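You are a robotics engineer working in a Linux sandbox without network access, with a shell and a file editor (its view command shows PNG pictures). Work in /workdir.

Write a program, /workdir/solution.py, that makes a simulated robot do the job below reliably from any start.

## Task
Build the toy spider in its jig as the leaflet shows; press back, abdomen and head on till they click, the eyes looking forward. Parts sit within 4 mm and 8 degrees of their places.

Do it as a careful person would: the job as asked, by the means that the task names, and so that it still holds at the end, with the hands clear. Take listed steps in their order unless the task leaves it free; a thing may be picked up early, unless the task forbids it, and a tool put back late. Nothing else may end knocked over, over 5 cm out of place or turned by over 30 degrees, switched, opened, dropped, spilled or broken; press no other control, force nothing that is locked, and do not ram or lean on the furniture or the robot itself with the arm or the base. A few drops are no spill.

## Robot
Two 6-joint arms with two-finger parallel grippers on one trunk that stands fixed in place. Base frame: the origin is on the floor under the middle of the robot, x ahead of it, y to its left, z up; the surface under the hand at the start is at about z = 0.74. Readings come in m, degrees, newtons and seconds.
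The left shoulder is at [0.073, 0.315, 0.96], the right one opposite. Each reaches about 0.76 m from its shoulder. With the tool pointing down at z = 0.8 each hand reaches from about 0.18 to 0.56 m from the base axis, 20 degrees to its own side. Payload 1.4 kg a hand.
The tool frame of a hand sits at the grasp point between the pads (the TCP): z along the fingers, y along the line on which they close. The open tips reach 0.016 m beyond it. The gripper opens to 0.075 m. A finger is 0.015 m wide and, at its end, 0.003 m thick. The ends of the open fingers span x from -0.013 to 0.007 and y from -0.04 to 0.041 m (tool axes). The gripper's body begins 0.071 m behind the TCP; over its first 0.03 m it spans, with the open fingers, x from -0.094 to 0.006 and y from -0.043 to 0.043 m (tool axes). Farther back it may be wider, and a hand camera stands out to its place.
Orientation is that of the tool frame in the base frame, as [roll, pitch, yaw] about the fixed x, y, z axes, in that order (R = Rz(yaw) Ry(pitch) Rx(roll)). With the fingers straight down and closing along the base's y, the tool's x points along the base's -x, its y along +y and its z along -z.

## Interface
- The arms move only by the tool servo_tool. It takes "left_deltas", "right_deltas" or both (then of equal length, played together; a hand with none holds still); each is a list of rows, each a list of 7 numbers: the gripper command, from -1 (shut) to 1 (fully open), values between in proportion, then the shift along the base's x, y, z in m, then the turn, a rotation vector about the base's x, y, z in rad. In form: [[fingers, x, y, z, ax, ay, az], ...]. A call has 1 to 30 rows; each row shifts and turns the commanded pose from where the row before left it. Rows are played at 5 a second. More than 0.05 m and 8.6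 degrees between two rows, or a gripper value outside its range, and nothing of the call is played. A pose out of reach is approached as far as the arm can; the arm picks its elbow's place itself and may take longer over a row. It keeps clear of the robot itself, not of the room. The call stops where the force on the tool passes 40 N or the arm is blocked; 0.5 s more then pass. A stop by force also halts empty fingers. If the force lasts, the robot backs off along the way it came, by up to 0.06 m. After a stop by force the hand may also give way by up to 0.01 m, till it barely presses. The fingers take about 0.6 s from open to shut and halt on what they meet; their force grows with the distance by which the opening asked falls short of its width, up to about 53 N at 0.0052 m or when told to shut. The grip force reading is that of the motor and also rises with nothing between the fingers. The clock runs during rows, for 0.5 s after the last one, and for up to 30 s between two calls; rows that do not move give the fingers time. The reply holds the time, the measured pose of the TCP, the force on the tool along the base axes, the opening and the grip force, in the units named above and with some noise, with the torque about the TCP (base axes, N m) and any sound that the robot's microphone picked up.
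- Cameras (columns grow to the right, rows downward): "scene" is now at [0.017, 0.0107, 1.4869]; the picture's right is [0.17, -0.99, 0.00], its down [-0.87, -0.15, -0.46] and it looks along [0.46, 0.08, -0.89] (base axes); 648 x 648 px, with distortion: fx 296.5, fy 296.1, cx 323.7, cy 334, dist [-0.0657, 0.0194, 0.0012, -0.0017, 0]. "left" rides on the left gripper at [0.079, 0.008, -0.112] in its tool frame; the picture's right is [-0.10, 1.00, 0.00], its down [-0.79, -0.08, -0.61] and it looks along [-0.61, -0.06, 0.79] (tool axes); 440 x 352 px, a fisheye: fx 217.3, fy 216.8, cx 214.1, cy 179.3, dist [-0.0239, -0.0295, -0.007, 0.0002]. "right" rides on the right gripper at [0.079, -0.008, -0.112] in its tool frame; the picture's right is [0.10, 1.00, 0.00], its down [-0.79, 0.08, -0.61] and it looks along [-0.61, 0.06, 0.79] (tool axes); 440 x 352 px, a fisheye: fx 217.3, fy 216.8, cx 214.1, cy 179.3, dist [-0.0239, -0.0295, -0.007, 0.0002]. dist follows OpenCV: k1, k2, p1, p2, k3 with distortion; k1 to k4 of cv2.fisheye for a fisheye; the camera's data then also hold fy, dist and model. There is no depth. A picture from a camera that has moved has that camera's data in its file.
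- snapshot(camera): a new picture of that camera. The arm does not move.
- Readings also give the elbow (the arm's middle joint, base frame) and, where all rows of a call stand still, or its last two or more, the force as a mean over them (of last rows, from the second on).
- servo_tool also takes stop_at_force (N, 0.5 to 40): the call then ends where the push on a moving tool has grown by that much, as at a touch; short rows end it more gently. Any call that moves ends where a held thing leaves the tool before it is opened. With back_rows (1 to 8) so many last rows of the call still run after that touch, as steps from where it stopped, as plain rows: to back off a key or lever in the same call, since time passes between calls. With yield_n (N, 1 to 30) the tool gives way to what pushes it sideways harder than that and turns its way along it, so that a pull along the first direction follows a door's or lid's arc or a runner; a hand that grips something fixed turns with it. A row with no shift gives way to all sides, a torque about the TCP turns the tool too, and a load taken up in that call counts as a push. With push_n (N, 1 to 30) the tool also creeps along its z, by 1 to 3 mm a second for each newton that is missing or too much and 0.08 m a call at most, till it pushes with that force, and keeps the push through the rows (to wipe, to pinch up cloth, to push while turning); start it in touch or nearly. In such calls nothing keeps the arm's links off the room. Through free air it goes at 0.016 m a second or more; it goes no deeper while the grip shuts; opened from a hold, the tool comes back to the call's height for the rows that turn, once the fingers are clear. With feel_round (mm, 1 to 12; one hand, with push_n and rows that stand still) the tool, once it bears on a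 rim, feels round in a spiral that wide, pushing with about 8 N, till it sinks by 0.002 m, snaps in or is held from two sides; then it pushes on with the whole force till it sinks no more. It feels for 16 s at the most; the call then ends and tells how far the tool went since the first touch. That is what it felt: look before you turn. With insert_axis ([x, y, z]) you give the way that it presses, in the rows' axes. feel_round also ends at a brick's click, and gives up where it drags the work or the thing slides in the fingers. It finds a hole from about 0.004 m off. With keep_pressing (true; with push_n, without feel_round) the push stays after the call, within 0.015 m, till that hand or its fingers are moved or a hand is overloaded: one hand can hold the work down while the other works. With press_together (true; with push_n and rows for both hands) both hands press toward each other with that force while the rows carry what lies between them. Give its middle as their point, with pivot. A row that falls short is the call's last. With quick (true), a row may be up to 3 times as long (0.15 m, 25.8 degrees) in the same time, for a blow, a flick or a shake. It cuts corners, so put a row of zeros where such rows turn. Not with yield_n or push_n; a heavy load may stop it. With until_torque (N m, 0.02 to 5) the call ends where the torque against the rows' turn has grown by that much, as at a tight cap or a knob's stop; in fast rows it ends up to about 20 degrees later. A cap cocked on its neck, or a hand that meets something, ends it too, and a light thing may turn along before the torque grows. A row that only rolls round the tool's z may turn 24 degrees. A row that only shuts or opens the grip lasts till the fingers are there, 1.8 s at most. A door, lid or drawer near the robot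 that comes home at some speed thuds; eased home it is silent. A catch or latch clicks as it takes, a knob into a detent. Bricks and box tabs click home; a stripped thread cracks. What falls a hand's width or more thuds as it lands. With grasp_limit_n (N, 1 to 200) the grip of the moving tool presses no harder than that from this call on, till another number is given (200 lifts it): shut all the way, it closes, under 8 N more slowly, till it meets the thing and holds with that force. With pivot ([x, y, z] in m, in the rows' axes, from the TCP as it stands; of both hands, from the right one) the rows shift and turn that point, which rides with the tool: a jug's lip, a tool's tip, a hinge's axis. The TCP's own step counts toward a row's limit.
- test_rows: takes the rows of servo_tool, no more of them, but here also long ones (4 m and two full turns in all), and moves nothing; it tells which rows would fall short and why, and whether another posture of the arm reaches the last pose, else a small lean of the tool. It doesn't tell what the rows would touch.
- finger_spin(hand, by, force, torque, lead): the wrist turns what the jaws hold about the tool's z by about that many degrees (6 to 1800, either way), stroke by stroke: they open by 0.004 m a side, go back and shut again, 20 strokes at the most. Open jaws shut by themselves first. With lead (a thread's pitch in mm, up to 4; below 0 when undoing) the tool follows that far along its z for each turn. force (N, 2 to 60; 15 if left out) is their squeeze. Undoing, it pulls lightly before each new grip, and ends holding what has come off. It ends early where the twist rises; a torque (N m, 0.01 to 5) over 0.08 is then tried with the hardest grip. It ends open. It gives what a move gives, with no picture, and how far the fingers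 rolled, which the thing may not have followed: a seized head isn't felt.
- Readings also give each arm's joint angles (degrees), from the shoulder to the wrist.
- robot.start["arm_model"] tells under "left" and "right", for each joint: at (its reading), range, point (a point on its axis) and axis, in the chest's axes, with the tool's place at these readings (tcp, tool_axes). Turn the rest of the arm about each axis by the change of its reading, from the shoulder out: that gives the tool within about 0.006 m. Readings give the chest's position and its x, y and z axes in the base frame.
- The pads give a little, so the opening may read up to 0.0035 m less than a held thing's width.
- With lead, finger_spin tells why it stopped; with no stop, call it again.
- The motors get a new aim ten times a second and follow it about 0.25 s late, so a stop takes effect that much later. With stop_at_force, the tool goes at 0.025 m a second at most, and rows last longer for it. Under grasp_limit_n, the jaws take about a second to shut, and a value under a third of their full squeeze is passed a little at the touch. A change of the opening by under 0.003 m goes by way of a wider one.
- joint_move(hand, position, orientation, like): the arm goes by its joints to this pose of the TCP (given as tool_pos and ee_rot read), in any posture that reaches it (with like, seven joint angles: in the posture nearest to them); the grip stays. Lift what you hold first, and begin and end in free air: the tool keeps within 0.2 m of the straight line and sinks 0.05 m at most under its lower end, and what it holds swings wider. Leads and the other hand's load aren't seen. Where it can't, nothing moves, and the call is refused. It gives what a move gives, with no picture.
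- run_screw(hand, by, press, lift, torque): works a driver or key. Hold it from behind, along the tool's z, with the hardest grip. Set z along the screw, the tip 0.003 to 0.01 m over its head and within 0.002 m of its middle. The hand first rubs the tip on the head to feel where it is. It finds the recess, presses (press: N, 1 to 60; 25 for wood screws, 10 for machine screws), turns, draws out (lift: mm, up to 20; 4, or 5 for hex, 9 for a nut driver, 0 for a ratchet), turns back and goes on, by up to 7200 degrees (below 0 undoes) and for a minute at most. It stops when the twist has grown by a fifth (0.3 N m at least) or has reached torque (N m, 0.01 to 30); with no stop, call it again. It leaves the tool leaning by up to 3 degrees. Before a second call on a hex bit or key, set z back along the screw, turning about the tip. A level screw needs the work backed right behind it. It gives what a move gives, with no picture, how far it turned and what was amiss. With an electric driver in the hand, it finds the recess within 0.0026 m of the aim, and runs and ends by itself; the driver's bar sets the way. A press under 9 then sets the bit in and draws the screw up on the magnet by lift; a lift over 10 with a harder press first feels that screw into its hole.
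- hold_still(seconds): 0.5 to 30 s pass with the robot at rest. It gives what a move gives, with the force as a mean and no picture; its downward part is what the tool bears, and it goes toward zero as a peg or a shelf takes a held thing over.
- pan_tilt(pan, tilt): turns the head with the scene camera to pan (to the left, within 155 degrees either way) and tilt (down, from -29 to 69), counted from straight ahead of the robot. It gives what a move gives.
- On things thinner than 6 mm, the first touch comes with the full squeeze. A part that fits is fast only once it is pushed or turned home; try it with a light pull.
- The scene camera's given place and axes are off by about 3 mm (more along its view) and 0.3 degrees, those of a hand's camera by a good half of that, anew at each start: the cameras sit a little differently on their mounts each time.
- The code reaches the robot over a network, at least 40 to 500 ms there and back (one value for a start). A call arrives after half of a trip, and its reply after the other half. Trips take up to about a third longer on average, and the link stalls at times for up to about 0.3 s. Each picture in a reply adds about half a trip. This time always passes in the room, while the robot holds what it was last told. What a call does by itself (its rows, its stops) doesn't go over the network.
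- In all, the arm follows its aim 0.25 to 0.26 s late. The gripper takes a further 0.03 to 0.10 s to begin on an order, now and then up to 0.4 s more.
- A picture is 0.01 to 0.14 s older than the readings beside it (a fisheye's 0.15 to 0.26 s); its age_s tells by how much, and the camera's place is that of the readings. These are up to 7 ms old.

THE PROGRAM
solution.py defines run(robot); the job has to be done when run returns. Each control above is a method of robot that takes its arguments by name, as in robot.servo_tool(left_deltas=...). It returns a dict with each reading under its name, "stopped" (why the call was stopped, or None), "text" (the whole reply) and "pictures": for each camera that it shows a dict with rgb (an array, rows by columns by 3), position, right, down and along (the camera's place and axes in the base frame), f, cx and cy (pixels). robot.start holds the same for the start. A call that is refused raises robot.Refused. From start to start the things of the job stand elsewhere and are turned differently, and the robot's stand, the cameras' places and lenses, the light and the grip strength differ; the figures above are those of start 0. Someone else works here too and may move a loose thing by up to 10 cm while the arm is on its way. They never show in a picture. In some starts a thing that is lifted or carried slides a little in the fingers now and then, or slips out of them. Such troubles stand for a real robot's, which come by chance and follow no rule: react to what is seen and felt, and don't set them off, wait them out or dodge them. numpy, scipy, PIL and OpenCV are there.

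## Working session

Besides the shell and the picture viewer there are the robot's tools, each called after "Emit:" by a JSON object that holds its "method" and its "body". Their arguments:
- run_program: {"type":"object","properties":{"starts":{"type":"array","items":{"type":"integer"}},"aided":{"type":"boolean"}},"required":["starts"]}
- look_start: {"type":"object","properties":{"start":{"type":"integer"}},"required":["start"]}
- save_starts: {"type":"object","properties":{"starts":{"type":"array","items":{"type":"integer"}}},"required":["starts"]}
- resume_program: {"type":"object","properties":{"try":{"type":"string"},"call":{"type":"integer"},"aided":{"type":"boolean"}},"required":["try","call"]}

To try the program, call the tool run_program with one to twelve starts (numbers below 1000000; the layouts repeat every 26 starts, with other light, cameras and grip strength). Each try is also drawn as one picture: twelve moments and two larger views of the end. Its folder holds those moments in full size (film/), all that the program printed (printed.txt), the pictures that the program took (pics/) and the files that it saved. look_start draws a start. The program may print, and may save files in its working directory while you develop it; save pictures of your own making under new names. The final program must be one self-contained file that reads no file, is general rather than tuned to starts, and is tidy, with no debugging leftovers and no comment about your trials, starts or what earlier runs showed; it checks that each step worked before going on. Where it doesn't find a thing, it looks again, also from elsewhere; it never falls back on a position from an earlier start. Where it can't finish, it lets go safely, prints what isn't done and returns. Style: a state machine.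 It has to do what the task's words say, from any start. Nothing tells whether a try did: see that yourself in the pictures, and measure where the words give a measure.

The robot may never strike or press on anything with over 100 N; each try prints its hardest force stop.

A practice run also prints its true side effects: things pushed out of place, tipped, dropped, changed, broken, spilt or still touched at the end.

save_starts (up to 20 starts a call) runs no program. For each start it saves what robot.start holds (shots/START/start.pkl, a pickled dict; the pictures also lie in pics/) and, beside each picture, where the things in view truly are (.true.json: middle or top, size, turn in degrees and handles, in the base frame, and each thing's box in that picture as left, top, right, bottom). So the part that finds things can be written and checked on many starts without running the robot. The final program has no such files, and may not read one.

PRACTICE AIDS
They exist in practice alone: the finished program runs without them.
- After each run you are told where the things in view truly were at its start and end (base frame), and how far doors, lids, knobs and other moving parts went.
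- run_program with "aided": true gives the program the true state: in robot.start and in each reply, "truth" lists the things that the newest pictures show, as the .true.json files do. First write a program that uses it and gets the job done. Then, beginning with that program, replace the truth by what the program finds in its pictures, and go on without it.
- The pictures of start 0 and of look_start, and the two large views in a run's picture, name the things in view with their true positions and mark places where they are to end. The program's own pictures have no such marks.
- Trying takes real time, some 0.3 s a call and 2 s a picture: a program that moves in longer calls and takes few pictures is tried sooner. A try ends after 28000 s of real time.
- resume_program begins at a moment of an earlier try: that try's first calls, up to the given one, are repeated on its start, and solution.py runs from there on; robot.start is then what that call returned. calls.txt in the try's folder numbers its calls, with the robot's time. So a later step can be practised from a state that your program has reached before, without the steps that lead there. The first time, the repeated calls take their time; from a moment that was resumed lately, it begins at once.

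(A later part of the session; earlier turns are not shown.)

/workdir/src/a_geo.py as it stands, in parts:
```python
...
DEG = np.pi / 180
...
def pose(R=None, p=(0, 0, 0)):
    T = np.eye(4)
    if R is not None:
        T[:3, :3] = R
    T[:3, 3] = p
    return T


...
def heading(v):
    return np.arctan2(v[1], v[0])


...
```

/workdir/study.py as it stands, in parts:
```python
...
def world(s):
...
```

```bash
cd /workdir && cat src/h_plan.py src/i_bench.py
```

```text
# ---------------------------------------------------------------- grasps and clearance

class Grasp:
    """The jaws close along `closing` and point along `pointing`, with `spot` (mm, tool) at the part's `point`."""

    def __init__(self, closing, pointing, point, spot, width, cost, kind=""):
        R = np.c_[np.cross(closing, pointing), closing, pointing]
        self.pose, self.width, self.cost, self.kind = pose(R, point - R @ spot * MM), width, cost, kind
        self.opening = min(WIDE, width + (0.012 if width < 0.02 else 0.02))


def leg_grasps(shape):
    """By the knee's flat faces, across its rim, or by the shin."""
    knee, shin = shape.heart, unit(shape.ankle - shape.heart)
    fork = unit(shin + unit(np.array([13.2, 0, 1.8]) * MM - knee))
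    for flip in (1, -1):
        for lean in steps(50, 10):
            yield Grasp(flip * EY, rot(EY * lean * DEG) @ -UP, knee, (-3, 0, 6), 0.012, abs(lean) / 3, "flat")
        for lean in steps(60, 5):
            rim = np.cross(fork, EY)
            c, s = np.cos(lean * DEG), np.sin(lean * DEG)
            depth = 7.8 * c - np.hypot(2.8 * s, 4.2 * c)        # any deeper, the tips would meet thigh and shin
            yield Grasp(flip * rim, rot(rim * lean * DEG) @ fork, knee, (-1.5, 0, 16 - depth), 0.014, abs(lean) / 3, "rim")
            for slant in (-15, 0, 15):
                R = rot(shin * lean * DEG) @ rot(EY * slant * DEG)
                yield Grasp(flip * R @ EY, R @ np.cross(EY, shin), (knee + shape.ankle) / 2 + 1.5 * MM * shin,
                            (-3.5, 0, 10), 0.006, (abs(lean) + abs(slant)) / 3, "shin")


def round_grasps(shape):
    """Level across the widest part, from any side that spares the eyes."""
    spot = (-1.5, 0, 10) if shape is BACK else (-3.5, 0, 6)
    for yaw, lean in itertools.product(np.arange(0, 360, 10), steps(55, 5)):
        closing = level(yaw * DEG)
        if shape is not HEAD or abs(closing[1]) > 0.8:
            yield Grasp(closing, rot(closing * lean * DEG) @ -UP, shape.heart, spot, 2 * shape.radius, abs(lean) / 3)


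GRASPS = {shape: list((leg_grasps if shape.is_leg else round_grasps)(shape))
          for shape in (SHORT_LEG, LONG_LEG, BACK, ABDOMEN, HEAD)}


def cloud_of(things):
    return np.vstack([apply(t.pose, t.shape.cloud) for t in things])


def way_out(T):
    """The steepest direction in which open jaws can leave what lies between them."""
    return unit(UP - T[:3, 1] * T[2, 1])


def clearance(T, opening, cloud):
    """The room that the hand has to spare from the table and a cloud of points."""
    points, room = apply(inv(T), cloud), []
    for (shape, P), wanted in zip(hand_parts(opening), (0.5 * MM, 0.5 * MM, 5 * MM, 5 * MM)):
        corners = apply(P, shape.solid.corners)
        near = points[((points > corners.min(0) - 0.02) & (points < corners.max(0) + 0.02)).all(1)]
        room += [apply(T, corners)[:, 2].min() - TABLE_Z - wanted,
                 shape.solid.distance(apply(inv(P), near)).min(initial=0.02) - wanted]
    return min(room)


def access(T, opening, cloud):
    """The least clearance on the way to and from a tool pose."""
    out = way_out(T) * 0.012
    return min(clearance(shifted(T, d), opening, cloud) for d in (0 * UP, out, 2 * out, 2 * out + 0.025 * UP))


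def reach(arm, poses):
    """The arm's margin at some tool poses and on the way down to them."""
    return np.min([arm.kin.margin(pose(p=UP * z - arm.error[6:]) @ poses, arm.error[:6]) for z in (0, 0.06)], axis=0)


def viewpoint(arm, point, height):
    """A tool pose from which the hand's camera looks down at a point."""
    out = unit((point - arm.kin.base) * (1, 1, 0))
    across = np.cross(UP, out)
    poses = np.array([lifted(pose(rot(-across * lean * DEG) @ np.c_[-out, across, -UP],
                                  point + UP * height - out * (0.04 + short)))
                      for short in np.arange(0, 0.4, 0.02) for lean in range(0, 41, 10)])
    return poses[np.minimum(reach(arm, poses), 12).argmax()]


# ---------------------------------------------------------------- what stands on the table

LOOSE = spread((6, 6, 0.3), (0.2, 0.2, 4))
IN_JIG = spread((0.7, 0.7, 0.05), (0.05, 0.05, 0.7))
IN_SLOT = spread((1.5, 2.5, 1.5), 3)


class Bench:
    """The things on the table as last seen."""

    def __init__(self):
        self.things, self.belly, self.jig = [], None, None

    def of(self, shape):
        return [t for t in self.things if t.shape is shape]

    def near(self, point, radius=0.22):
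        return [t for t in self.things if norm(t.heart - point) < radius]

    def best_group(self, picture, groups, least):
        """Add whichever group of things suits the picture best, if it suits well enough."""
        scores = [snap_to(picture, g, self.near(g[0].heart), slides(g[0].heart, 6, 2, 4, 2), 1.0) for g in groups]
        note("found", groups and groups[0][0].shape.name, np.sort(scores)[::-1] * 100)  # dbg
        if max(scores, default=0) < least:
            return None
        self.things += groups[np.argmax(scores)]
        return groups[np.argmax(scores)]

    def survey(self, picture):
        """Seek whatever is still missing in a picture of the whole table."""
        if not self.belly:
            groups = [[t, Thing(JIG, t.pose)] for t in sweep(picture, BELLY, [], 5, 6, 8) if t.pose[0, 0] > 0]
            self.belly, self.jig = self.best_group(picture, groups, 0.4) or (None, None)
        for _ in range(2 - len(self.of(RACK))):
            groups = [self.filled(Thing(RACK, t.pose @ upright((0, 0, 0), turn)), order)
                      for t in sweep(picture, RACK, self.things, 7, 6) for turn in (0, np.pi) for order in (1, -1)]
            self.best_group(picture, groups, 0.3)
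        for shape in (ABDOMEN, BACK, HEAD):
            if not self.of(shape):
                self.best_group(picture, [[t] for t in sweep(picture, shape, self.things, 3, 12, 8)], 0.3)

    @staticmethod
    def filled(rack, order):
        """A rack with two short legs at one end and two long ones at the other."""
        legs = [Thing(shape, None) for shape in (SHORT_LEG, SHORT_LEG, LONG_LEG, LONG_LEG)[::order]]
        for leg, slot in zip(legs, SLOTS):
            leg.rack, leg.slot, leg.pose = rack, slot, rack.pose @ slot
        return [rack] + legs

    def sight_jig(self, arm, picture):
        """Correct the arm's pose by the jig, and find the belly in it."""
        first = arm.sighted_at is None
        eye, scene = picture.pose[:3, 3], self.near(self.belly.heart)
        swings = steps(9 if first else 3, 0.6) * DEG
        turns = box(swings, swings, steps(4 * first, 2) * DEG) @ facing(unit(self.belly.heart - eye)).T
        motions = motions_about(eye, turns, np.zeros(3))
        picture.pose = inv(motions[rate(picture, [self.belly, self.jig], scene, motions).argmax()]) @ picture.pose
        self.belly.pose = self.jig.pose
        adjust({picture: spread(8, 4)}, {self.jig: FIXED, self.belly: FIXED}, scene, (6, 4) if first else (4,))
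        shares = adjust({picture: spread(3, 1.5)}, {self.jig: FIXED, self.belly: IN_JIG}, scene, (2.5, 1.5))
        T = picture.pose @ inv(arm.mount)
        note("jig", *shares.values(), difference(T, arm.pose) / spread(1, 1), "belly", difference(self.belly.pose, self.jig.pose)[[0, 1, 5]] / (MM, MM, DEG))  # dbg
        if shares[self.belly] < 0.35:
            raise Trouble("the belly was not recognised")
        arm.correct(T)

    def sight_loose(self, arm, picture, part):
        """Find a part, and the rack in which it may stand, near where it was last seen."""
        scene, base = self.near(part.heart), part.rack or part
        before = part.pose  # dbg
        legs = [t for t in self.things if part.rack and t.rack is part.rack]
        snap_to(picture, [base] + legs, scene, slides(base.heart, 16, 1.6, 6 if legs else 0, 2))
        if part.shape is HEAD:
            self.turn_head(picture, part, scene)
        doubt = LOOSE * (1, 1, 1, 1, 1, 1e-3 if base.shape.round else 1)
        shares = adjust({picture: spread(2.5, 1 if legs else 0.3)}, {base: doubt}, scene, (5, 3, 1.5))
        base.pose = upright((*base.pose[:2, 3], TABLE_Z), heading(base.pose[:, 0]))
        for leg in legs:
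            leg.pose = base.pose @ leg.slot
        if legs:
            shares = adjust({picture: spread(0.5, 0.2)}, {base: FIXED, part: IN_SLOT}, scene, (4, 2, 1.5))
        T = picture.pose @ inv(arm.mount)
        note("loose", *shares.values(), difference(T, arm.pose) / spread(1, 1), "part", difference(part.pose, before) / spread(1, 1), legs and twist(inv(base.pose @ part.slot) @ part.pose) / spread(1, 1))  # dbg
        if shares[part] < 0.4:
            raise Trouble(f"the {part.shape.name} is not where it was")
        arm.correct(T)

    @staticmethod
    def turn_head(picture, head, scene):
        """Find which way the eyes look."""
        options = [Thing(HEAD, head.pose @ upright((0, 0, 0), yaw * DEG)) for yaw in range(0, 360, 10)]
        scores = [snap_to(picture, [t], [s for s in scene if s is not head], slides(t.heart, 2, 1), 1.0) for t in options]
        head.pose = options[np.argmax(scores)].pose

    def sight_held(self, arm, picture):
        """Find how the part lies in the fingers."""
        part = arm.held
        share = adjust({picture: FIXED}, {part: spread(1.5, 4)}, self.near(part.heart), (5, 3, 1.5))[part]
        note("held", share, twist(inv(arm.in_hand) @ inv(arm.pose) @ part.pose) / spread(1, 1), arm.width * 1000)  # dbg
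        arm.in_hand = inv(arm.pose) @ part.pose
        return share
```

```bash
cd /workdir && cat src/x0.py src/x1.py src/x2.py src/z_log.py build.py
```

```text
def truth_of(reply, part):
    c = apply(part.pose, (part.shape.solid.corners.min(0) + part.shape.solid.corners.max(0)) / 2)
    l = [t for t in reply.get("truth", []) if t["name"].endswith(part.shape.name)]
    if not l: return None
    t = min(l, key=lambda t: norm(t["centre"] - c))
    return f"TRUE d{(t['centre'] - c) * 1000} z{t['centre'][2]} yaw {t['yaw']} tilt {t['tilt']}"

def choose(arm, part, goal, bench, kinds):
    cloud = cloud_of([t for t in bench.things if t is not part])
    for kind in kinds:
        G = [g for g in GRASPS[part.shape] if g.kind == kind]
        P = np.array([g.pose for g in G])
        m = np.minimum(reach(arm, part.pose @ P), reach(arm, goal @ P))
        for i in np.argsort([g.cost for g in G] - np.minimum(m, 15)):
            if m[i] > 4 and min(access(T @ P[i], G[i].opening - (0.012 if T is goal and not part.shape.is_leg else 0), cloud) for T in (part.pose, goal)) > 0:
                return G[i]

def pick(arm, part, g, bench):
    arm.opening = g.opening
    arm.travel(shifted(part.pose @ g.pose, UP * .03))
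    bench.sight_loose(arm, arm.look(), part)
    for i in range(3):
        T = part.pose @ g.pose; out = way_out(T)
        arm.settle(shifted(T, out * .014), out * .01)
        bench.sight_loose(arm, arm.look(), part)
        e = difference(shifted(part.pose @ g.pose, out * .014), arm.pose)
        note("pre-grasp error", e / spread(1, 1))
        if norm(e[:3]) < 1.0 * MM: break
    arm.move(part.pose @ g.pose, step=4 * MM, rest=1)
    note("at grasp", difference(part.pose @ g.pose, arm.pose) / spread(1, 1), arm.force)
    arm.grip(0)
    note("closed", arm.width * 1000, arm.force)
    arm.held, arm.in_hand = part, inv(arm.pose) @ part.pose
    T = arm.pose
    if part.rack:
        tab = part.pose[:3, 3] - UP * .006
        T = motions_about(tab, unit(np.cross(UP, part.rack.heart - tab)) * 3 * DEG, np.zeros(3))[0] @ T
    arm.move(shifted(T, UP * .002), shifted(T, UP * .022), step=4 * MM, rest=1)
    part.rack = None
    bench.sight_held(arm, arm.look())
    note(truth_of(LOG[-1][1], part))

def hover(arm, goal, bench, height):
    part = arm.held
    arm.travel(goal @ inv(arm.in_hand))
    p = arm.look(); bench.sight_held(arm, p); bench.sight_jig(arm, p)
    for i in range(2):
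        G = shifted(bench.belly.pose @ inv(bench.jig.pose) @ goal, UP * height)
        arm.settle(G @ inv(arm.in_hand), UP * .01)
        p = arm.look(); bench.sight_held(arm, p); bench.sight_jig(arm, p)
        G = shifted(bench.belly.pose @ inv(bench.jig.pose) @ goal, UP * height)
        tip = pose(p=-UP * TAB[2] * part.shape.is_leg)
        e = twist(inv(G @ tip) @ part.pose @ tip)
        note("HOVER error", e / spread(1, 1), truth_of(LOG[-1][1], part))
        
    return shifted(G, -UP * height)

def state(arm, G, tag):
    note(tag, twist(inv(G) @ arm.held.pose) / spread(1, 1), "F", arm.force)

def truth_of(reply, part):
    c = apply(part.pose, (part.shape.solid.corners.min(0) + part.shape.solid.corners.max(0)) / 2)
    l = [t for t in reply.get("truth", []) if t["name"].endswith(part.shape.name)]
    if not l: return None
    t = min(l, key=lambda t: norm(t["centre"] - c))
    return f"TRUE d{(t['centre'] - c) * 1000} z{t['centre'][2]} yaw {t['yaw']} tilt {t['tilt']}"

def choose(arm, part, goal, bench, kinds):
    cloud = cloud_of([t for t in bench.things if t is not part])
    for kind in kinds:
        G = [g for g in GRASPS[part.shape] if g.kind == kind]
        P = np.array([g.pose for g in G])
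        m = np.minimum(reach(arm, part.pose @ P), reach(arm, goal @ P))
        for i in np.argsort([g.cost for g in G] - np.minimum(m, 15)):
            if m[i] > 4 and min(access(T @ P[i], G[i].opening - (0.012 if T is goal and not part.shape.is_leg else 0), cloud) for T in (part.pose, goal)) > 0:
                return G[i]

def pick(arm, part, g, bench):
    arm.opening = g.opening
    arm.travel(shifted(part.pose @ g.pose, UP * .03))
    bench.sight_loose(arm, arm.look(), part)
    for i in range(3):
        T = part.pose @ g.pose; out = way_out(T)
        arm.settle(shifted(T, out * .014), out * .01, 0.8 * MM, 2)
        bench.sight_loose(arm, arm.look(), part)
        e = difference(shifted(part.pose @ g.pose, out * .014), arm.pose)
        note("pre-grasp error", e / spread(1, 1))
        if norm(e[:3]) < 1.0 * MM: break
    arm.move(part.pose @ g.pose, step=4 * MM, rest=1)
    note("at grasp", difference(part.pose @ g.pose, arm.pose) / spread(1, 1), arm.force)
    arm.grip(0)
    note("closed", arm.width * 1000, arm.force)
    arm.held, arm.in_hand = part, inv(arm.pose) @ part.pose
    arm.move(shifted(part.pose @ g.pose, UP * .02), step=4 * MM, rest=1)
    part.rack = None
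    bench.sight_held(arm, arm.look())
    note(truth_of(LOG[-1][1], part))

def hover(arm, goal, bench, height):
    part = arm.held
    arm.travel(goal @ inv(arm.in_hand))
    p = arm.look(); bench.sight_held(arm, p); bench.sight_jig(arm, p)
    for i in range(4):
        G = shifted(bench.belly.pose @ inv(bench.jig.pose) @ goal, UP * height)
        arm.settle(G @ inv(arm.in_hand), UP * .01)
        p = arm.look(); bench.sight_held(arm, p); bench.sight_jig(arm, p)
        G = shifted(bench.belly.pose @ inv(bench.jig.pose) @ goal, UP * height)
        tip = pose(p=-UP * TAB[2] * part.shape.is_leg)
        e = twist(inv(G @ tip) @ part.pose @ tip)
        note("HOVER error", e / spread(1, 1), truth_of(LOG[-1][1], part))
        if norm(e[:2]) < 0.45 * MM: break
    return shifted(G, -UP * height)

def state(arm, G, tag):
    note(tag, twist(inv(G) @ arm.held.pose) / spread(1, 1), "F", arm.force)

def run(robot):
    arms = [Arm(robot, h) for h in HANDS]
    for a in arms: a.park()
    bench = Bench()
    bench.survey(Picture(robot.snapshot(camera="scene")["pictures"]["scene"]))
    for t in bench.things: note(t.shape.name, t.heart * 1000, heading(t.pose[:, 0]) / DEG, truth_of(LOG[-1][1], t))
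    for a in arms:
        a.find_mount()
        a.travel(viewpoint(a, bench.belly.heart, 0.09))
        bench.sight_jig(a, a.look())
        legs = sorted([t for t in bench.things if t.shape.is_leg and (t.heart[1] - bench.belly.heart[1]) * a.side > 0], key=lambda t: t.heart[0])
        for leg, ang, kinds in zip(legs, (75, 105, 45, 135), (("flat", "shin"), ("rim", "shin"), ("shin", "rim"), ("shin", "rim"))):
            goal = bench.jig.pose @ SOCKETS[int(ang * a.side)]
            g = choose(a, leg, goal, bench, kinds)
            note("=====", a.name, ang, g.kind, g.cost * 3)
            pick(a, leg, g, bench)
            G = hover(a, goal, bench, TAB[2] + 2.5 * MM)
            if a.side > 0:
                for z in (9, 5, 0):
                    a.move(shifted(G, UP * z * MM) @ inv(a.in_hand), step=2 * MM, rest=2); state(a, G, f"down {z}")
                    if (leg.pose - G)[2, 3] > (z + 2) * MM: break
                p = a.look(); bench.sight_held(a, p); bench.sight_jig(a, p); state(a, G, "seen")
            if a.side < 0 or (leg.pose - G)[2, 3] > 6 * MM:
                if a.side < 0: a.move(shifted(G, UP * 13 * MM + EX * 1.5 * MM) @ inv(a.in_hand))
                a.play([np.zeros(6)] * 3, push_n=6, feel_round=3, insert_axis=[0, 0, -1]); a.command = a.read
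                note(a.reply["text"].split("\n")[-1], a.reply["text"].split("\n")[0]); state(a, G, "felt")
                p = a.look(); bench.sight_held(a, p); bench.sight_jig(a, p); state(a, G, "seen")
            a.held = None
            a.grip(g.opening)
            a.move(shifted(a.pose, way_out(a.pose) * .024), step=6 * MM, rest=1)
            a.look(); leg.pose = G
            note("RESULT", truth_of(LOG[-1][1], leg))
        a.park()
def run(robot):
    arms = [Arm(robot, h) for h in HANDS]
    for a in arms: a.park()
    bench = Bench()
    bench.survey(Picture(robot.snapshot(camera="scene")["pictures"]["scene"]))
    for a in arms:
        a.find_mount()
        a.travel(viewpoint(a, bench.belly.heart, 0.09))
        bench.sight_jig(a, a.look())
        legs = sorted([t for t in bench.things if t.shape.is_leg and (t.heart[1] - bench.belly.heart[1]) * a.side > 0], key=lambda t: t.heart[0])
        leg = legs[0]
        goal = bench.jig.pose @ SOCKETS[int(75 * a.side)]
        g = choose(a, leg, goal, bench, ("rim",))
        note("=====", a.name, g.kind, g.cost * 3)
        pick(a, leg, g, bench)
        G = hover(a, goal, bench, TAB[2] + 2.5 * MM)
        out = G[:3, :3].T @ unit((G[:3, 3] - a.kin.base) * (1, 1, 0)); c = np.sign(out) * (1, 1, 0)
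        for mode in (0, 1, -1):
            for dy in (-2, -1, 0, 1, 2):
                row = []
                for dx in (-2, -1, 0, 1, 2):
                    def at(d, k, z): return G @ pose(p=(np.array([dx, dy, z]) + d * c * mode) * MM) @ pose(rot(np.cross(UP, c * (4, 5, 0)) * DEG * k * mode)) @ pose(p=UP * TAB[2]) @ inv(a.in_hand)
                    a.settle(at(-1.5, 1, 3), UP * .006)
                    a.move(*([at(-1.5, 1, -0.8), at(1.5, 1, -1.5), at(0.5, 0.5, -3)] if mode else []), at(0, 0, -4), step=1.2 * MM, rest=2)
                    row.append(f"{(leg.pose - G)[2, 3] * 1000 - 12:5.1f}/{a.force[2]:4.1f}")
                note("PECK", mode, dy, *row)
            a.settle(shifted(G, UP * .0145) @ inv(a.in_hand), UP * .01)
            p = a.look(); bench.sight_held(a, p); bench.sight_jig(a, p)
        for i in range(8):
            a.settle(shifted(G, UP * .0145) @ inv(a.in_hand), UP * .01)
            a.move(shifted(G, UP * .008) @ inv(a.in_hand), step=1.2 * MM, rest=2)
            if (leg.pose - G)[2, 3] < .0095 and a.force[2] < 3.5: break
        a.move(G @ inv(a.in_hand), step=2 * MM, rest=2); state(a, G, "down")
        a.held = None
        a.grip(g.opening)
        a.move(shifted(a.pose, way_out(a.pose) * .024), step=6 * MM, rest=1)
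        a.look(); leg.pose = G
        note("RESULT", truth_of(LOG[-1][1], leg))
        a.park()
    for shape in (BACK, ABDOMEN, HEAD):
        part = bench.of(shape)[0]
        opts = []
        for a in arms:
            for yaw in range(-90, 91, 15):
                goal = bench.jig.pose @ pose(p=PEGS[shape.name][:3, 3]) @ upright((0, 0, 0), heading(part.pose[:, 0]) + yaw * DEG)
                g = choose(a, part, goal, bench, ("",))
                if g: opts.append((g.cost + abs(yaw) / 100, a, goal, g))
        _, a, goal, g = min(opts, key=lambda o: o[0])
        note("=====", shape.name, a.name, g.cost * 3)
        pick(a, part, g, bench)
        G = hover(a, goal, bench, PEG_HEIGHTS[shape.name] + 3 * MM)
        for z in np.arange(10, -16, -2):
            ok = a.move(shifted(G, UP * z * MM) @ inv(a.in_hand), step=1.2 * MM, rest=2); state(a, G, f"down {z}")
            if not ok or "click" in a.reply["text"] or a.force[2] > 30: break
        p = a.look(); bench.sight_held(a, p); bench.sight_jig(a, p); state(a, G, "seen"); note(truth_of(LOG[-1][1], part))
        a.move(shifted(a.pose, UP * .001), rest=2)
        a.held = None
        a.grip(g.width + .008)
        a.move(shifted(a.pose, way_out(a.pose) * .024), step=6 * MM, rest=1)
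        a.look(); part.pose = G
        note("RESULT", truth_of(LOG[-1][1], part))
        a.park()


# ---- development only
import pickle, time, traceback
np.set_printoptions(precision=1, suppress=True, linewidth=200)
LOG, NOTES, TRACES = [], [], []


def note(*a):
    NOTES.append(f"c{len(LOG) - 1} p{sum(e[0] == 'snapshot' for e in LOG) - 1} "
                 + " ".join(f"{x:.2f}" if isinstance(x, (float, np.floating)) else str(x) for x in a))


def trace(outlines):
    for (v, t), o in outlines.items():
        T = inv(v.pose) @ t.pose
        TRACES.append((getattr(v, "number", -1), id(t), v.project(apply(T, o.points)).astype(np.float32),
                       (np.abs(o.misses(T)) < 1) & (o.weight > 0.2)))


_init = Picture.__init__


def _numbered(self, data):
    _init(self, data)
    self.number = sum(e[0] == 'snapshot' for e in LOG) - 1


Picture.__init__ = _numbered


class Logged:
    def __init__(self, robot):
        self._robot, self.start, self.Refused = robot, robot.start, robot.Refused
        LOG.append(("start", robot.start, {}))

    def __getattr__(self, name):
        def call(**k):
            r = getattr(self._robot, name)(**k)
            LOG.append((name, r, k))
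            odd = [s for s in r["text"].split("\n") if any(w in s for w in ("heard", "leant", "reach", "stop", "left the", "slid", "felt", "sank"))]
            if name != "snapshot" and (odd or r["stopped"]):
                note("TEXT", r["stopped"], " | ".join(odd)[:400])
            return r
        return call


_run = run


def run(robot):
    del LOG[:], NOTES[:], TRACES[:]
    t0 = time.process_time()
    try:
        _run(Logged(robot))
    except Exception:
        NOTES.append(traceback.format_exc())
        print(traceback.format_exc()[-600:])
    finally:
        note("cpu", time.process_time() - t0)
        open("notes.txt", "w").write("\n".join(NOTES) + "\n")
        pickle.dump(LOG, open("log.pkl", "wb"))
        pickle.dump(TRACES, open("traces.pkl", "wb"))
import sys,re,glob,os
"""build.py [final] [experiment file]"""
final='final' in sys.argv
parts=sorted(f for f in glob.glob('/workdir/src/[a-y]_*.py'))+[a for a in sys.argv[1:] if a.endswith('.py')]
s=''.join(open(f).read() for f in parts)
if final: s=''.join(l for l in s.splitlines(True) if not l.rstrip().endswith('# dbg')).rstrip()+'\n'
else: s+=open('/workdir/src/z_log.py').read()
compile(s,'solution.py','exec');open('/workdir/solution.py','w').write(s);print(len(s.splitlines()),'lines')
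```

```bash
cd /workdir && cat study.py replay.py show.py dev.py tl.py d1.py; ls runs; cat runs/009_start*/calls.txt | tail -5
```

```text
from dev import *
LAY=pickle.load(open('lay.pkl','rb'))
def world(s):
    L=LAY[s];J=upright(np.r_[L['B'],TABLE_Z]);W=dict(jig=[Thing(BELLY,J),Thing(JIG,J)],legs={1:[],-1:[]},racks={},round={})
    for t in L['things']:
        c=np.array(t.get('centre',[0,0,0]));y=t.get('yaw',0)*DEG
        if t['name'] in('short leg','long leg'):
            sh=SHORT_LEG if 'short' in t['name'] else LONG_LEG
            p=c-level(y)*(t['size'][0]/2-.004);p[2]=TABLE_Z+.022
            W['legs'][1 if c[1]>J[1,3] else -1].append(Thing(sh,upright(p,y)))
        for sh in(BACK,ABDOMEN,HEAD):
            if t['name']=='spider '+sh.name: W['round'][sh.name]=Thing(sh,upright((*c[:2],TABLE_Z),y-np.pi/2))
    for sg in(1,-1):
        l=W['legs'][sg];l.sort(key=lambda t:t.pose[0,3])
        T=pose(l[0].pose[:3,:3],np.mean([t.pose[:3,3] for t in l],0))@pose(p=(.0403,0,-.022));W['racks'][sg]=Thing(RACK,T)
    return W,{h:Kinematics(L['start'],h) for h in HANDS}
def frame(y,z,centre,spot):
    y=unit(y);z=unit(z-y*(y@z));R=np.c_[np.cross(y,z),y,z];return pose(R,centre-R@np.array(spot)*MM)
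def leg_grasps(sh):
    G=[];k=sh.heart;b=(78.2 if sh is SHORT_LEG else 80.6)*DEG
    an=np.array([60,0,15.7] if sh is SHORT_LEG else [73.2,0,15.7])*MM
    for f in(1,-1):
        for ph in steps(60,10): G.append(('flat',ph,0,frame(f*EY,rot(EY*ph*DEG)@-UP,k,(-3,0,6)),.012))
        for ps in(-15,0,15):
          for la in steps(60,5):
            R=rot(EY*(b-np.pi/2+ps*DEG));d=7.8*np.cos(la*DEG)-np.hypot(2.8*np.sin(la*DEG),4.2*np.cos(la*DEG))
            G.append(('across',la,ps,frame(f*R@EX,R@rot(EX*la*DEG)@-UP,k,(-1.5,0,16-d)),.014))
            a=unit(an-k);n=np.cross(EY,a);R=rot(a*la*DEG)
            G.append(('shin',la,ps,frame(f*R@EY,R@rot(EY*ps*DEG)@n,(k+an)/2+a*.0015,(-3,0,11)),.006))
    return G
def gap(T,w,cloud):
    P=apply(inv(T),cloud);P=P[norm(P-(0,0,-.08))<.15]
    parts=[(FINGERS[sd].solid,sd*w/2*EY,.001) for sd in(1,-1)]+[(PALM.solid,0*EY,.005),(CAMERA.solid,0*EY,.005)]
    return min(min(apply(T,s.corners+o)[:,2].min()-TABLE_Z,s.distance(P-o).min() if len(P) else 1)-m for s,o,m in parts)
def cloud(th): return np.vstack([apply(t.pose,t.shape.cloud) for t in th])
if __name__=='__main__':
  GR={sh:leg_grasps(sh) for sh in(SHORT_LEG,LONG_LEG)}
  for s in range(26):
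    W,K=world(s);out=[]
    scene=W['jig']+list(W['racks'].values())+list(W['round'].values())+W['legs'][1]+W['legs'][-1]
    for i,a in enumerate((75,105,45,135)):
      for sg,h in((1,'left'),(-1,'right')):
        t=W['legs'][sg][i];goal=W['jig'][0].pose@SOCKETS[sg*a];G=GR[t.shape];GT=np.array([g[3] for g in G])
        m=np.min([K[h].margin(shifted(P,UP*z)@GT) for P in(t.pose,goal) for z in(0,.03)],0)
        C=cloud([x for x in scene if x is not t]);r=''
        for fam in('flat','across','shin'):
            idx=sorted([j for j in range(len(G)) if G[j][0]==fam and m[j]>5],key=lambda j:abs(G[j][1])+3*abs(G[j][2]))
            for j in idx:
                if all(gap(P@GT[j],G[j][4]+.008,C)>0 for P in(t.pose,goal)): r+=f"{fam[0]}{abs(G[j][1]):.0f}{'*'*(G[j][2]!=0)}";break
        out.append(f"{r or '-':10s}");t.pose=goal
    print(f'{s:2d}',*out)
from tl import *
class End(BaseException): pass
class Fake:
    class Refused(Exception): pass
    def __init__(s,log): s.log=log;s.i=0;s.start=log[0][1]
    def __getattr__(s,name):
        def call(**k):
            s.i+=1
            if s.i>=len(s.log) or s.log[s.i][0]!=name: raise End(f'diverged at {s.i} of {len(s.log)}')
            return s.log[s.i][1]
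        return call
def replay(n,st,path,hook=None):
    G={};exec(compile(open(path).read(),path,'exec'),G)
    if hook: hook(G)
    try: G['_run'](G['Logged'](Fake(load(n,st))))
    except (End,G['Trouble']) as e: print(e)
    return G
if __name__=='__main__':
    OBS={}
    for n,st in((8,9),(9,11),(9,15)):
        def hook(G):
            old=G['outline_of']
            def oo(p,t,scene,most=500):
                if most==500:
                    C=G['inv'](p.pose);OBS[n,st,p.number,t.shape.name]=(C@t.pose,[(x.shape.name,C@x.pose) for x in scene if x is not t],[T for _,T in p.hidden_by],p.pose)
                return old(p,t,scene,most)
            G['outline_of']=oo
        replay(n,st,f'runs/{n:03d}_start{st}/sol.py',hook)
    pickle.dump(OBS,open('obs.pkl','wb'))
    import collections;print(collections.Counter(k[3] for k in OBS))
"""show.py run start pic[,pic..] [zoom [w h [cx cy]]] [raw]"""
from tl import *
raw='raw' in sys.argv;a=[x for x in sys.argv if x!='raw']
n,s=int(a[1]),int(a[2]);idx=[int(x) for x in a[3].split(',')];f=float(a[4]) if len(a)>4 else 1.5
L=load(n,s);P=pics(L);TR=pickle.load(open(f'/workdir/runs/{n:03d}_start{s}/traces.pkl','rb'));ims=[]
for i in idx:
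    rgb=P[i][1]['rgb'];im=zoom((255*(rgb/255.)**.75).astype(np.uint8),f)
    for uv,ok in ({t[1]:t[2:] for t in TR if t[0]==i%len(P)}.values() if not raw else []):
        for p,k in zip(uv,ok): cv2.circle(im,tuple(np.round((p+.5)*f-.5).astype(int)),int(f>2.5),(0,255,255) if k else (255,0,0),-1)
    if len(a)>6:
        w,h=int(a[5]),int(a[6]);cx,cy=(int(a[7]),int(a[8])) if len(a)>8 else (214,140)
        im=im[max(0,int((cy-h/2)*f)):int((cy+h/2)*f),max(0,int((cx-w/2)*f)):int((cx+w/2)*f)]
    ims.append(im)
grid(ims,max(1,min(len(ims),int(1700//ims[0].shape[1]))),label=idx)
from tl import *
import time
def trace(o):
    global LAST;LAST=o
def note(*a): print(*a)
for f in sorted(glob.glob('/workdir/src/[a-y]_*.py')): exec(compile(open(f).read(),f,'exec'))
np.set_printoptions(precision=3,suppress=True,linewidth=200)
def shots(log):
    out=[];last=log[0][1]
    for e in log:
        if e[0]=='snapshot':
            for c,p in e[1]['pictures'].items():
                q=Picture(p);q.cam=c;q.read=last;q.truth=e[1].get('truth');out.append(q)
        elif 'left_tool_pos' in e[1]: last=e[1]
    return out
def toolT(r,h): return pose(Rotation.from_euler('xyz',r[h+'_ee_rot'],degrees=True).as_matrix(),r[h+'_tool_pos'])
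def draw(pic,items,f=3,crop=None,gam=0.7):
    im=zoom((255*(pic.rgb/255)**gam).astype(np.uint8),f)
    for o,T in items:
        uv=pic.project(apply(T,o.points))
        ok=(np.abs(o.misses(T))<1)&(o.weight>0.2) if hasattr(o,'found') else np.ones(len(uv),bool)
        for p,k in zip(uv,ok):
            cv2.circle(im,tuple(np.round((p+0.5)*f-0.5).astype(int)),1,(0,255,255) if k else (255,0,0),-1)
    if crop is not None:
        x,y,w,h=crop; x=int(np.clip(x,0,pic.rgb.shape[1]-w));y=int(np.clip(y,0,pic.rgb.shape[0]-h)); im=im[y*f:(y+h)*f,x*f:(x+w)*f]
    return im
def on_plane(pic,C,uv,z):
    d=pic.rays(uv)@C[:3,:3].T
    return C[:3,3]+d*((z-C[2,3])/d[:,2])[:,None]
def gn(fun,x,wfun,prior=None,its=4,eps=1e-5,c=0.6):
    for it in range(its):
        r=fun(x);J=np.array([(fun(x+eps*e)-r)/eps for e in np.eye(len(x))]).T
        w=wfun/(1+(r/c)**2)
        H=J.T@(J*w[:,None]);g=J.T@(w*r)
        if prior is not None: H=H+np.diag(prior);g=g+prior*x
        x=x-np.linalg.solve(H,g)
    return x,H
def fit(pic,solids,T,others,reaches=(6,3,1.5,1)):
    for reach in reaches:
        O=[Outline(pic,s,T,[(t,T) for t in solids if t is not s]+others) for s in solids]
        for o in O:o.match(T,reach)
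        x,H=gn(lambda x:np.concatenate([o.misses(T@nudge(x)) for o in O]),np.zeros(6),np.concatenate([o.weight for o in O]),np.r_[[1/0.01**2]*3,[1/0.05**2]*3],c=reach/2.5)
        T=T@nudge(x)
    return T,O
def coarse(pic,solid,T,others,span=7):
    o=Outline(pic,solid,T,others,most=150)
    g=np.arange(-span,span+.1,0.7)*DEG
    F=facing(unit(T[:3,3]))
    Ts=[pose(rot(F@[a,b,c]))@T for a in g for b in g for c in np.array([-4,0,4])*DEG]
    s=o.scores(Ts);return Ts[s.argmax()],s.max()
def crude_hand(w):
    P=[]
    for sg in(1,-1):
        P.append((np.vstack([box([-2,8],[sg*(w/2-2),sg*(w/2+5)],[18]),box([-65,-8],[sg*(w/2-2),sg*(w/2+35)],[-40]),box([-70,-8],[sg*(w/2-2),sg*(w/2+35)],[-72])]),ROBOT))
    P.append((box([-94,6],[-55,55],[-60,-200]),ROBOT))
    return Solid(P,20)
def regrow(o,solid,pieces):
    c=np.vstack([k for k,_ in pieces])*MM
    a,b=c[solid.ends[o.index,0]],c[solid.ends[o.index,1]]
    return a+solid.share[o.index]*(b-a)
def shape_step(build,P,free,solids,obs,c=0.5,sig=3.0):
    """obs: list of ([(k,outline,Tlocal)],T); one Schur step on shape params (+ per colour edge bias)"""
    n=len(free);builds=[build({**P,f:P[f]+0.01}) for f in free]
    Hs=np.eye(n)/sig**2;gs=np.zeros(n);rr=[]
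    for O,T in obs:
        f=lambda x:np.concatenate([o.misses(T@nudge(x)@L) for k,o,L in O])
        r=f(np.zeros(6));w=np.concatenate([o.weight for k,o,L in O])/(1+(r/c)**2)
        Jp=np.array([(f(1e-5*e)-r)/1e-5 for e in np.eye(6)]).T
        Js=[]
        for b in builds:
            col=[]
            for k,o,L in O:
                old=o.points;o.points=regrow(o,solids[k],b[k]);col.append(o.misses(T@L));o.points=old
            Js.append((np.concatenate(col)-r)/0.01)
        Js=np.array(Js).T
        A=Jp.T@(Jp*w[:,None])+np.eye(6)*10;B=Jp.T@(Js*w[:,None]);Ai=np.linalg.inv(A)
        Hs+=Js.T@(Js*w[:,None])-B.T@Ai@B;gs+=Js.T@(w*r)-B.T@Ai@(Jp.T@(w*r));rr.append(r[w>0.05])
    d=-np.linalg.solve(Hs,gs)
    for f,x in zip(free,d):P[f]=round(P[f]+float(x),3)
    return np.median(np.abs(np.concatenate(rr)))*1.48
import pickle, cv2, numpy as np, glob, sys
from PIL import Image
def load(n,s=None):
    d=glob.glob(f'/workdir/runs/{int(n):03d}_'+('*' if s is None else f'start{s}'))[0]
    f=glob.glob(d+'/**/log.pkl',recursive=True)[0]
    return pickle.load(open(f,'rb'))
def pics(log):
    out=[]
    for e in log:
        if e[0]=='snapshot':
            for c,p in e[1]['pictures'].items(): out.append((c,p,e[1]))
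    return out
def grid(ims,cols,path='/workdir/v/a.png',label=True):
    h=max(i.shape[0] for i in ims);w=max(i.shape[1] for i in ims)
    rows=(len(ims)+cols-1)//cols
    g=np.zeros((rows*h,cols*w,3),np.uint8)
    for k,i in enumerate(ims):
        if i.ndim==2: i=np.dstack([i]*3)
        i=np.ascontiguousarray(np.clip(i,0,255).astype(np.uint8))
        if label: cv2.putText(i,str(k) if label is True else str(label[k]),(3,16),0,0.55,(255,0,0),2)
        g[k//cols*h:k//cols*h+i.shape[0],k%cols*w:k%cols*w+i.shape[1]]=i
    Image.fromarray(g).save(path)
def zoom(i,f): return cv2.resize(i,None,fx=f,fy=f,interpolation=cv2.INTER_CUBIC)
from dev import *
import json
np.set_printoptions(precision=0)
def note(*a): N.append(f'{a[1]}{a[2][:4]}')
for s in range(26):
    d=pickle.load(open(f'shots/{s}/start.pkl','rb'));p=Picture(d['pictures']['scene'])
    if d['left_tool_pos'][1]<0.4 or d['right_tool_pos'][1]>-0.38: continue
    tr=json.load(open(f'shots/{s}/pics/000_scene.true.json'))['things']
    N=[];import dev;dev.note=note
    t0=time.time();b=Bench();b.survey(p);E=[]
    for t in b.things[2:]:
        c=apply(t.pose,(t.shape.solid.corners.min(0)+t.shape.solid.corners.max(0))/2)
        if t.shape is not RACK:E.append(min([norm(c[:2]-x['centre'][:2]) for x in tr if x['name'].endswith(t.shape.name)]+[9])*1000)
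    print(s,round(time.time()-t0,1),np.array(E),*N)
003_start2
004_start7
005_start25
006_start2
007_start5
007_start7
008_start9
009_start11
009_start15
441 1272.4 s servo_tool
442 1273.8 s servo_tool
443 1275.2 s servo_tool
444 1276.5 s servo_tool
445 1276.6 s snapshot
```

View /workdir/start0/pics/000_scene.png

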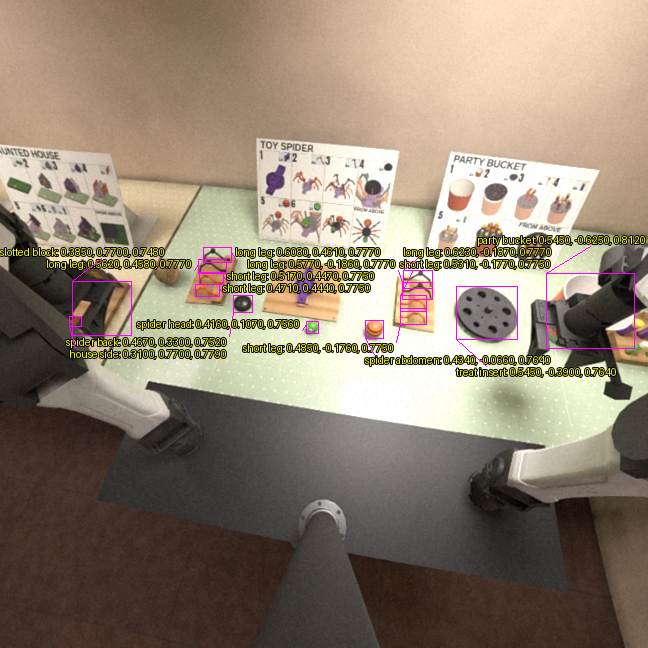

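```bash
cd /workdir && grep -n "=====\|HOVER\|pre-grasp" runs/008_start9/notes.txt | cut -c1-150 | head -60; python3 - <<'E'
from study import *
for s in range(26):
    W,K=world(s);J=W['jig'][0].pose[:2,3]
    print(s,J.round(3),*[f"{k[:4]} {t.pose[0,3]:.2f},{t.pose[1,3]:.2f}" for k,t in W['round'].items()],'eye',round(heading(W['round']['head'].pose[:,0])/DEG),*[f"rack {t.pose[0,3]:.2f},{t.pose[1,3]:.2f},{heading(t.pose[:,0])/DEG:.0f}" for t in W['racks'].values()])
E
```

```text
25:c9 p3 ===== left 75 flat 10.00
29:c14 p5 pre-grasp error [ 0.  -0.4 -0.4 -0.3 -0.5 -0.5]
41:c24 p8 HOVER error [ 1.7 -1.8 -0.6  0.  -0.7  1.4] TRUE d[-0.3  1.  -0.4] z0.789 yaw 75.0 tilt 2
47:c28 p9 HOVER error [-0.1  0.3 -2.  -1.   0.3 -1.2] TRUE d[-0.9 -0.2  1.5] z0.789 yaw 73.0 tilt 2
55:c35 p11 ===== left 105 rim 25.00
60:c40 p13 pre-grasp error [-0.8 -0.3 -0.4 -0.3 -0.   0.1]
72:c50 p16 HOVER error [-2.4 -2.2 -0.8  0.2  0.3 -1.3] TRUE d[-1.9  0.6  0.4] z0.789 yaw 104.0 tilt 0
78:c54 p17 HOVER error [ 0.5 -1.8  0.5 -0.3 -0.   0.9] TRUE d[-2.2  0.5  0.9] z0.791 yaw 106.0 tilt 0
84:c58 p18 HOVER error [-1.5  0.7  1.9 -0.2  0.6 -0.1] TRUE d[-2.   0.5  0.8] z0.792 yaw 105.0 tilt 0
90:c62 p19 HOVER error [-0.9  0.2  1.  -0.1 -0.2  0.2] TRUE d[-2.1  0.5  0.2] z0.791 yaw 105.0 tilt 0
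98:c69 p21 ===== left 45 shin 25.00
103:c74 p23 pre-grasp error [-0.8  2.5 -0.5 -1.  -0.1  0.1]
106:c76 p24 pre-grasp error [0.  0.4 0.6 0.1 0.1 0.3]
118:c86 p27 HOVER error [ 2.  -2.2  0.6  0.4 -0.8 -0.9] TRUE d[1.4 0.2 0.1] z0.793 yaw 45.0 tilt 1
124:c90 p28 HOVER error [ 0.8 -0.4  0.6 -0.3 -0.5  0.1] TRUE d[ 1.1 -0.1  0.3] z0.793 yaw 46.0 tilt 0
130:c94 p29 HOVER error [ 1.   0.2 -0.  -0.  -0.3  0.2] TRUE d[1.4 0.3 0.1] z0.792 yaw 46.0 tilt 0
136:c98 p30 HOVER error [-0.2  0.8 -1.7  0.   0.3  0. ] TRUE d[ 1.2 -0.2  0.3] z0.79 yaw 46.0 tilt 1
144:c105 p32 ===== left 135 shin 15.00
149:c110 p34 pre-grasp error [-0.3  2.7 -0.2 -0.4  0.2 -0.2]
153:c113 p35 pre-grasp error [-0.4 -0.6 -0.8 -0.5 -0.4  0.1]
156:c115 p36 pre-grasp error [-0.1 -0.1 -0.2 -0.2  0.3  0.1]
168:c125 p39 HOVER error [ 1.8 -1.3 -1.3  0.3 -2.7  0.2] TRUE d[ 1.2  0.1 -1.5] z0.791 yaw 135.0 tilt 1
174:c129 p40 HOVER error [-0.2 -0.9 -0.5  0.1 -0.4  0.5] TRUE d[ 1.   0.1 -0.5] z0.791 yaw 134.0 tilt 2
178:c131 p41 HOVER error [ 0.5  0.3 -0.5 -0.  -0.5  0.1] TRUE d[ 1.2 -0.7 -1.6] z0.79 yaw 134.0 tilt 2
184:c135 p42 HOVER error [ 0.8  0.3 -0.1  0.1 -0.3  0.3] TRUE d[ 1.6 -0.8 -0.8] z0.791 yaw 134.0 tilt 3
199:c150 p48 ===== right 75 flat 30.00
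204:c155 p50 pre-grasp error [ 1.1 -1.8 -2.4  0.7 -0.1  0.6]
208:c158 p51 pre-grasp error [ 0.3  0.6  1.  -0.6  0.  -0.3]
212:c161 p52 pre-grasp error [-0.3 -0.6  0.9  1.8  0.8 -0.9]
224:c171 p55 HOVER error [-0.1 -0.3  1.2  0.  -0.7 -0.1] TRUE d[-0.2 -2.1 -2.2] z0.789 yaw -74.0 tilt 1
231:c177 p57 ===== right 105 rim 30.00
236:c182 p59 pre-grasp error [ 2.3  0.9 -1.9  1.3 -1.5  0. ]
240:c185 p60 pre-grasp error [-0.3  1.4 -0.  -0.  -0.5 -0.4]
243:c187 p61 pre-grasp error [-0.6 -0.2  0.7 -0.1  0.1  0.1]
255:c197 p64 HOVER error [ 2.7 -1.7  2.   0.1  0.5  0.1] TRUE d[-1.2 -1.6 -0.3] z0.791 yaw -105.0 tilt 1
261:c201 p65 HOVER error [ 0.  -0.6 -0.9 -0.1  0.1  0.3] TRUE d[-0.7 -1.7 -0.7] z0.788 yaw -105.0 tilt 1
267:c205 p66 HOVER error [ 0.5 -0.  -0.   0.2 -0.   0.1] TRUE d[-0.9 -1.7 -0.7] z0.789 yaw -105.0 tilt 0
273:c209 p67 HOVER error [ 1.   0.4 -0.3  0.3  0.1 -0.2] TRUE d[-0.9 -1.9 -1.3] z0.788 yaw -105.0 tilt 0
280:c215 p69 ===== right 45 shin 30.00
285:c221 p71 pre-grasp error [-5.7 -2.4 -3.  -0.2  1.5  1. ]
289:c224 p72 pre-grasp error [-1.6 -0.7 -1.1  0.4 -2.5 -0.2]
293:c227 p73 pre-grasp error [ 0.6 -0.1  0.1 -0.1 -0.1 -0. ]
305:c237 p76 HOVER error [ 0.3 -0.2  0.8 -0.6 -0.3  0.5] TRUE d[ 1.3 -1.2  0.3] z0.793 yaw -45.0 tilt 1
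312:c243 p78 ===== right 135 shin 20.00
317:c248 p80 pre-grasp error [ 4.8  0.1  0.6  0.2 -0.8 -0.3]
321:c251 p81 pre-grasp error [ 1.4 -0.4 -0.7 -0.2 -0.2  0.3]
324:c253 p82 pre-grasp error [ 0.4  0.5 -0.3 -0.1 -0.   0.2]
0 [0.552 0.16 ] back 0.47,0.33 abdo 0.43,-0.07 head 0.42,0.11 eye 145 rack 0.54,0.45,93 rack 0.55,-0.18,-91
1 [0.554 0.004] back 0.70,0.07 abdo 0.68,-0.22 head 0.36,-0.06 eye 38 rack 0.59,0.24,86 rack 0.45,-0.24,-84
2 [ 0.505 -0.045] back 0.30,0.03 abdo 0.32,-0.12 head 0.48,-0.17 eye -88 rack 0.40,0.19,91 rack 0.47,-0.31,-52
3 [ 0.506 -0.042] back 0.32,0.01 abdo 0.34,-0.19 head 0.64,0.05 eye 56 rack 0.44,0.17,88 rack 0.54,-0.33,-96
4 [0.514 0.15 ] back 0.68,0.37 abdo 0.35,0.01 head 0.63,-0.07 eye 52 rack 0.40,0.42,81 rack 0.40,-0.17,-71
5 [0.505 0.105] back 0.62,-0.05 abdo 0.52,-0.08 head 0.32,-0.02 eye 54 rack 0.55,0.39,70 rack 0.53,-0.24,-94
6 [0.506 0.014] back 0.67,-0.03 abdo 0.42,-0.38 head 0.56,0.19 eye -101 rack 0.38,0.20,90 rack 0.60,-0.21,-72
7 [0.505 0.105] back 0.76,0.36 abdo 0.66,0.08 head 0.40,-0.16 eye 121 rack 0.39,0.35,91 rack 0.57,-0.15,-75
8 [0.556 0.01 ] back 0.35,0.16 abdo 0.41,-0.17 head 0.68,-0.27 eye 54 rack 0.61,0.24,81 rack 0.48,-0.29,-86
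9 [0.506 0.004] back 0.54,0.17 abdo 0.36,-0.14 head 0.51,-0.20 eye 1 rack 0.53,0.30,87 rack 0.52,-0.30,-86
10 [0.604 0.055] back 0.41,-0.01 abdo 0.62,-0.13 head 0.45,-0.19 eye 23 rack 0.49,0.31,86 rack 0.61,-0.27,-68
11 [0.558 0.006] back 0.34,-0.02 abdo 0.50,-0.15 head 0.41,0.05 eye 178 rack 0.49,0.26,100 rack 0.53,-0.29,-105
12 [0.506 0.11 ] back 0.61,0.28 abdo 0.31,-0.09 head 0.35,0.08 eye 0 rack 0.46,0.38,85 rack 0.56,-0.19,-71
13 [0.505 0.155] back 0.35,0.26 abdo 0.37,0.00 head 0.30,0.09 eye 54 rack 0.58,0.39,97 rack 0.38,-0.17,-119
14 [0.51  0.108] back 0.58,0.35 abdo 0.24,0.02 head 0.36,-0.02 eye -141 rack 0.44,0.40,88 rack 0.53,-0.21,-111
15 [0.506 0.004] back 0.65,0.07 abdo 0.72,-0.30 head 0.31,-0.24 eye -96 rack 0.45,0.21,103 rack 0.50,-0.29,-91
16 [0.505 0.055] back 0.36,0.15 abdo 0.57,-0.11 head 0.53,0.22 eye -31 rack 0.38,0.32,56 rack 0.37,-0.17,-105
17 [0.555 0.055] back 0.62,0.23 abdo 0.52,-0.11 head 0.71,-0.22 eye -2 rack 0.46,0.36,91 rack 0.50,-0.22,-89
18 [0.556 0.002] back 0.49,0.18 abdo 0.75,-0.16 head 0.29,-0.20 eye 65 rack 0.53,0.31,82 rack 0.57,-0.27,-93
19 [0.508 0.008] back 0.57,0.17 abdo 0.34,-0.04 head 0.23,-0.14 eye -104 rack 0.51,0.31,93 rack 0.56,-0.33,-109
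20 [0.504 0.106] back 0.54,0.29 abdo 0.33,-0.06 head 0.65,0.03 eye -174 rack 0.45,0.41,93 rack 0.55,-0.16,-77
21 [ 0.55 -0.05] back 0.39,-0.15 abdo 0.68,-0.21 head 0.70,-0.03 eye 75 rack 0.54,0.18,66 rack 0.42,-0.34,-54
22 [ 0.505 -0.045] back 0.64,-0.03 abdo 0.30,-0.15 head 0.26,-0.25 eye 179 rack 0.39,0.25,77 rack 0.52,-0.29,-80
23 [0.558 0.058] back 0.71,0.12 abdo 0.69,-0.14 head 0.71,-0.02 eye 109 rack 0.50,0.28,71 rack 0.48,-0.21,-121
24 [0.555 0.005] back 0.69,0.14 abdo 0.35,-0.02 head 0.35,-0.31 eye 99 rack 0.45,0.25,126 rack 0.56,-0.26,-79
25 [0.504 0.005] back 0.55,0.18 abdo 0.74,-0.27 head 0.69,-0.18 eye 105 rack 0.46,0.31,96 rack 0.47,-0.23,-89
```

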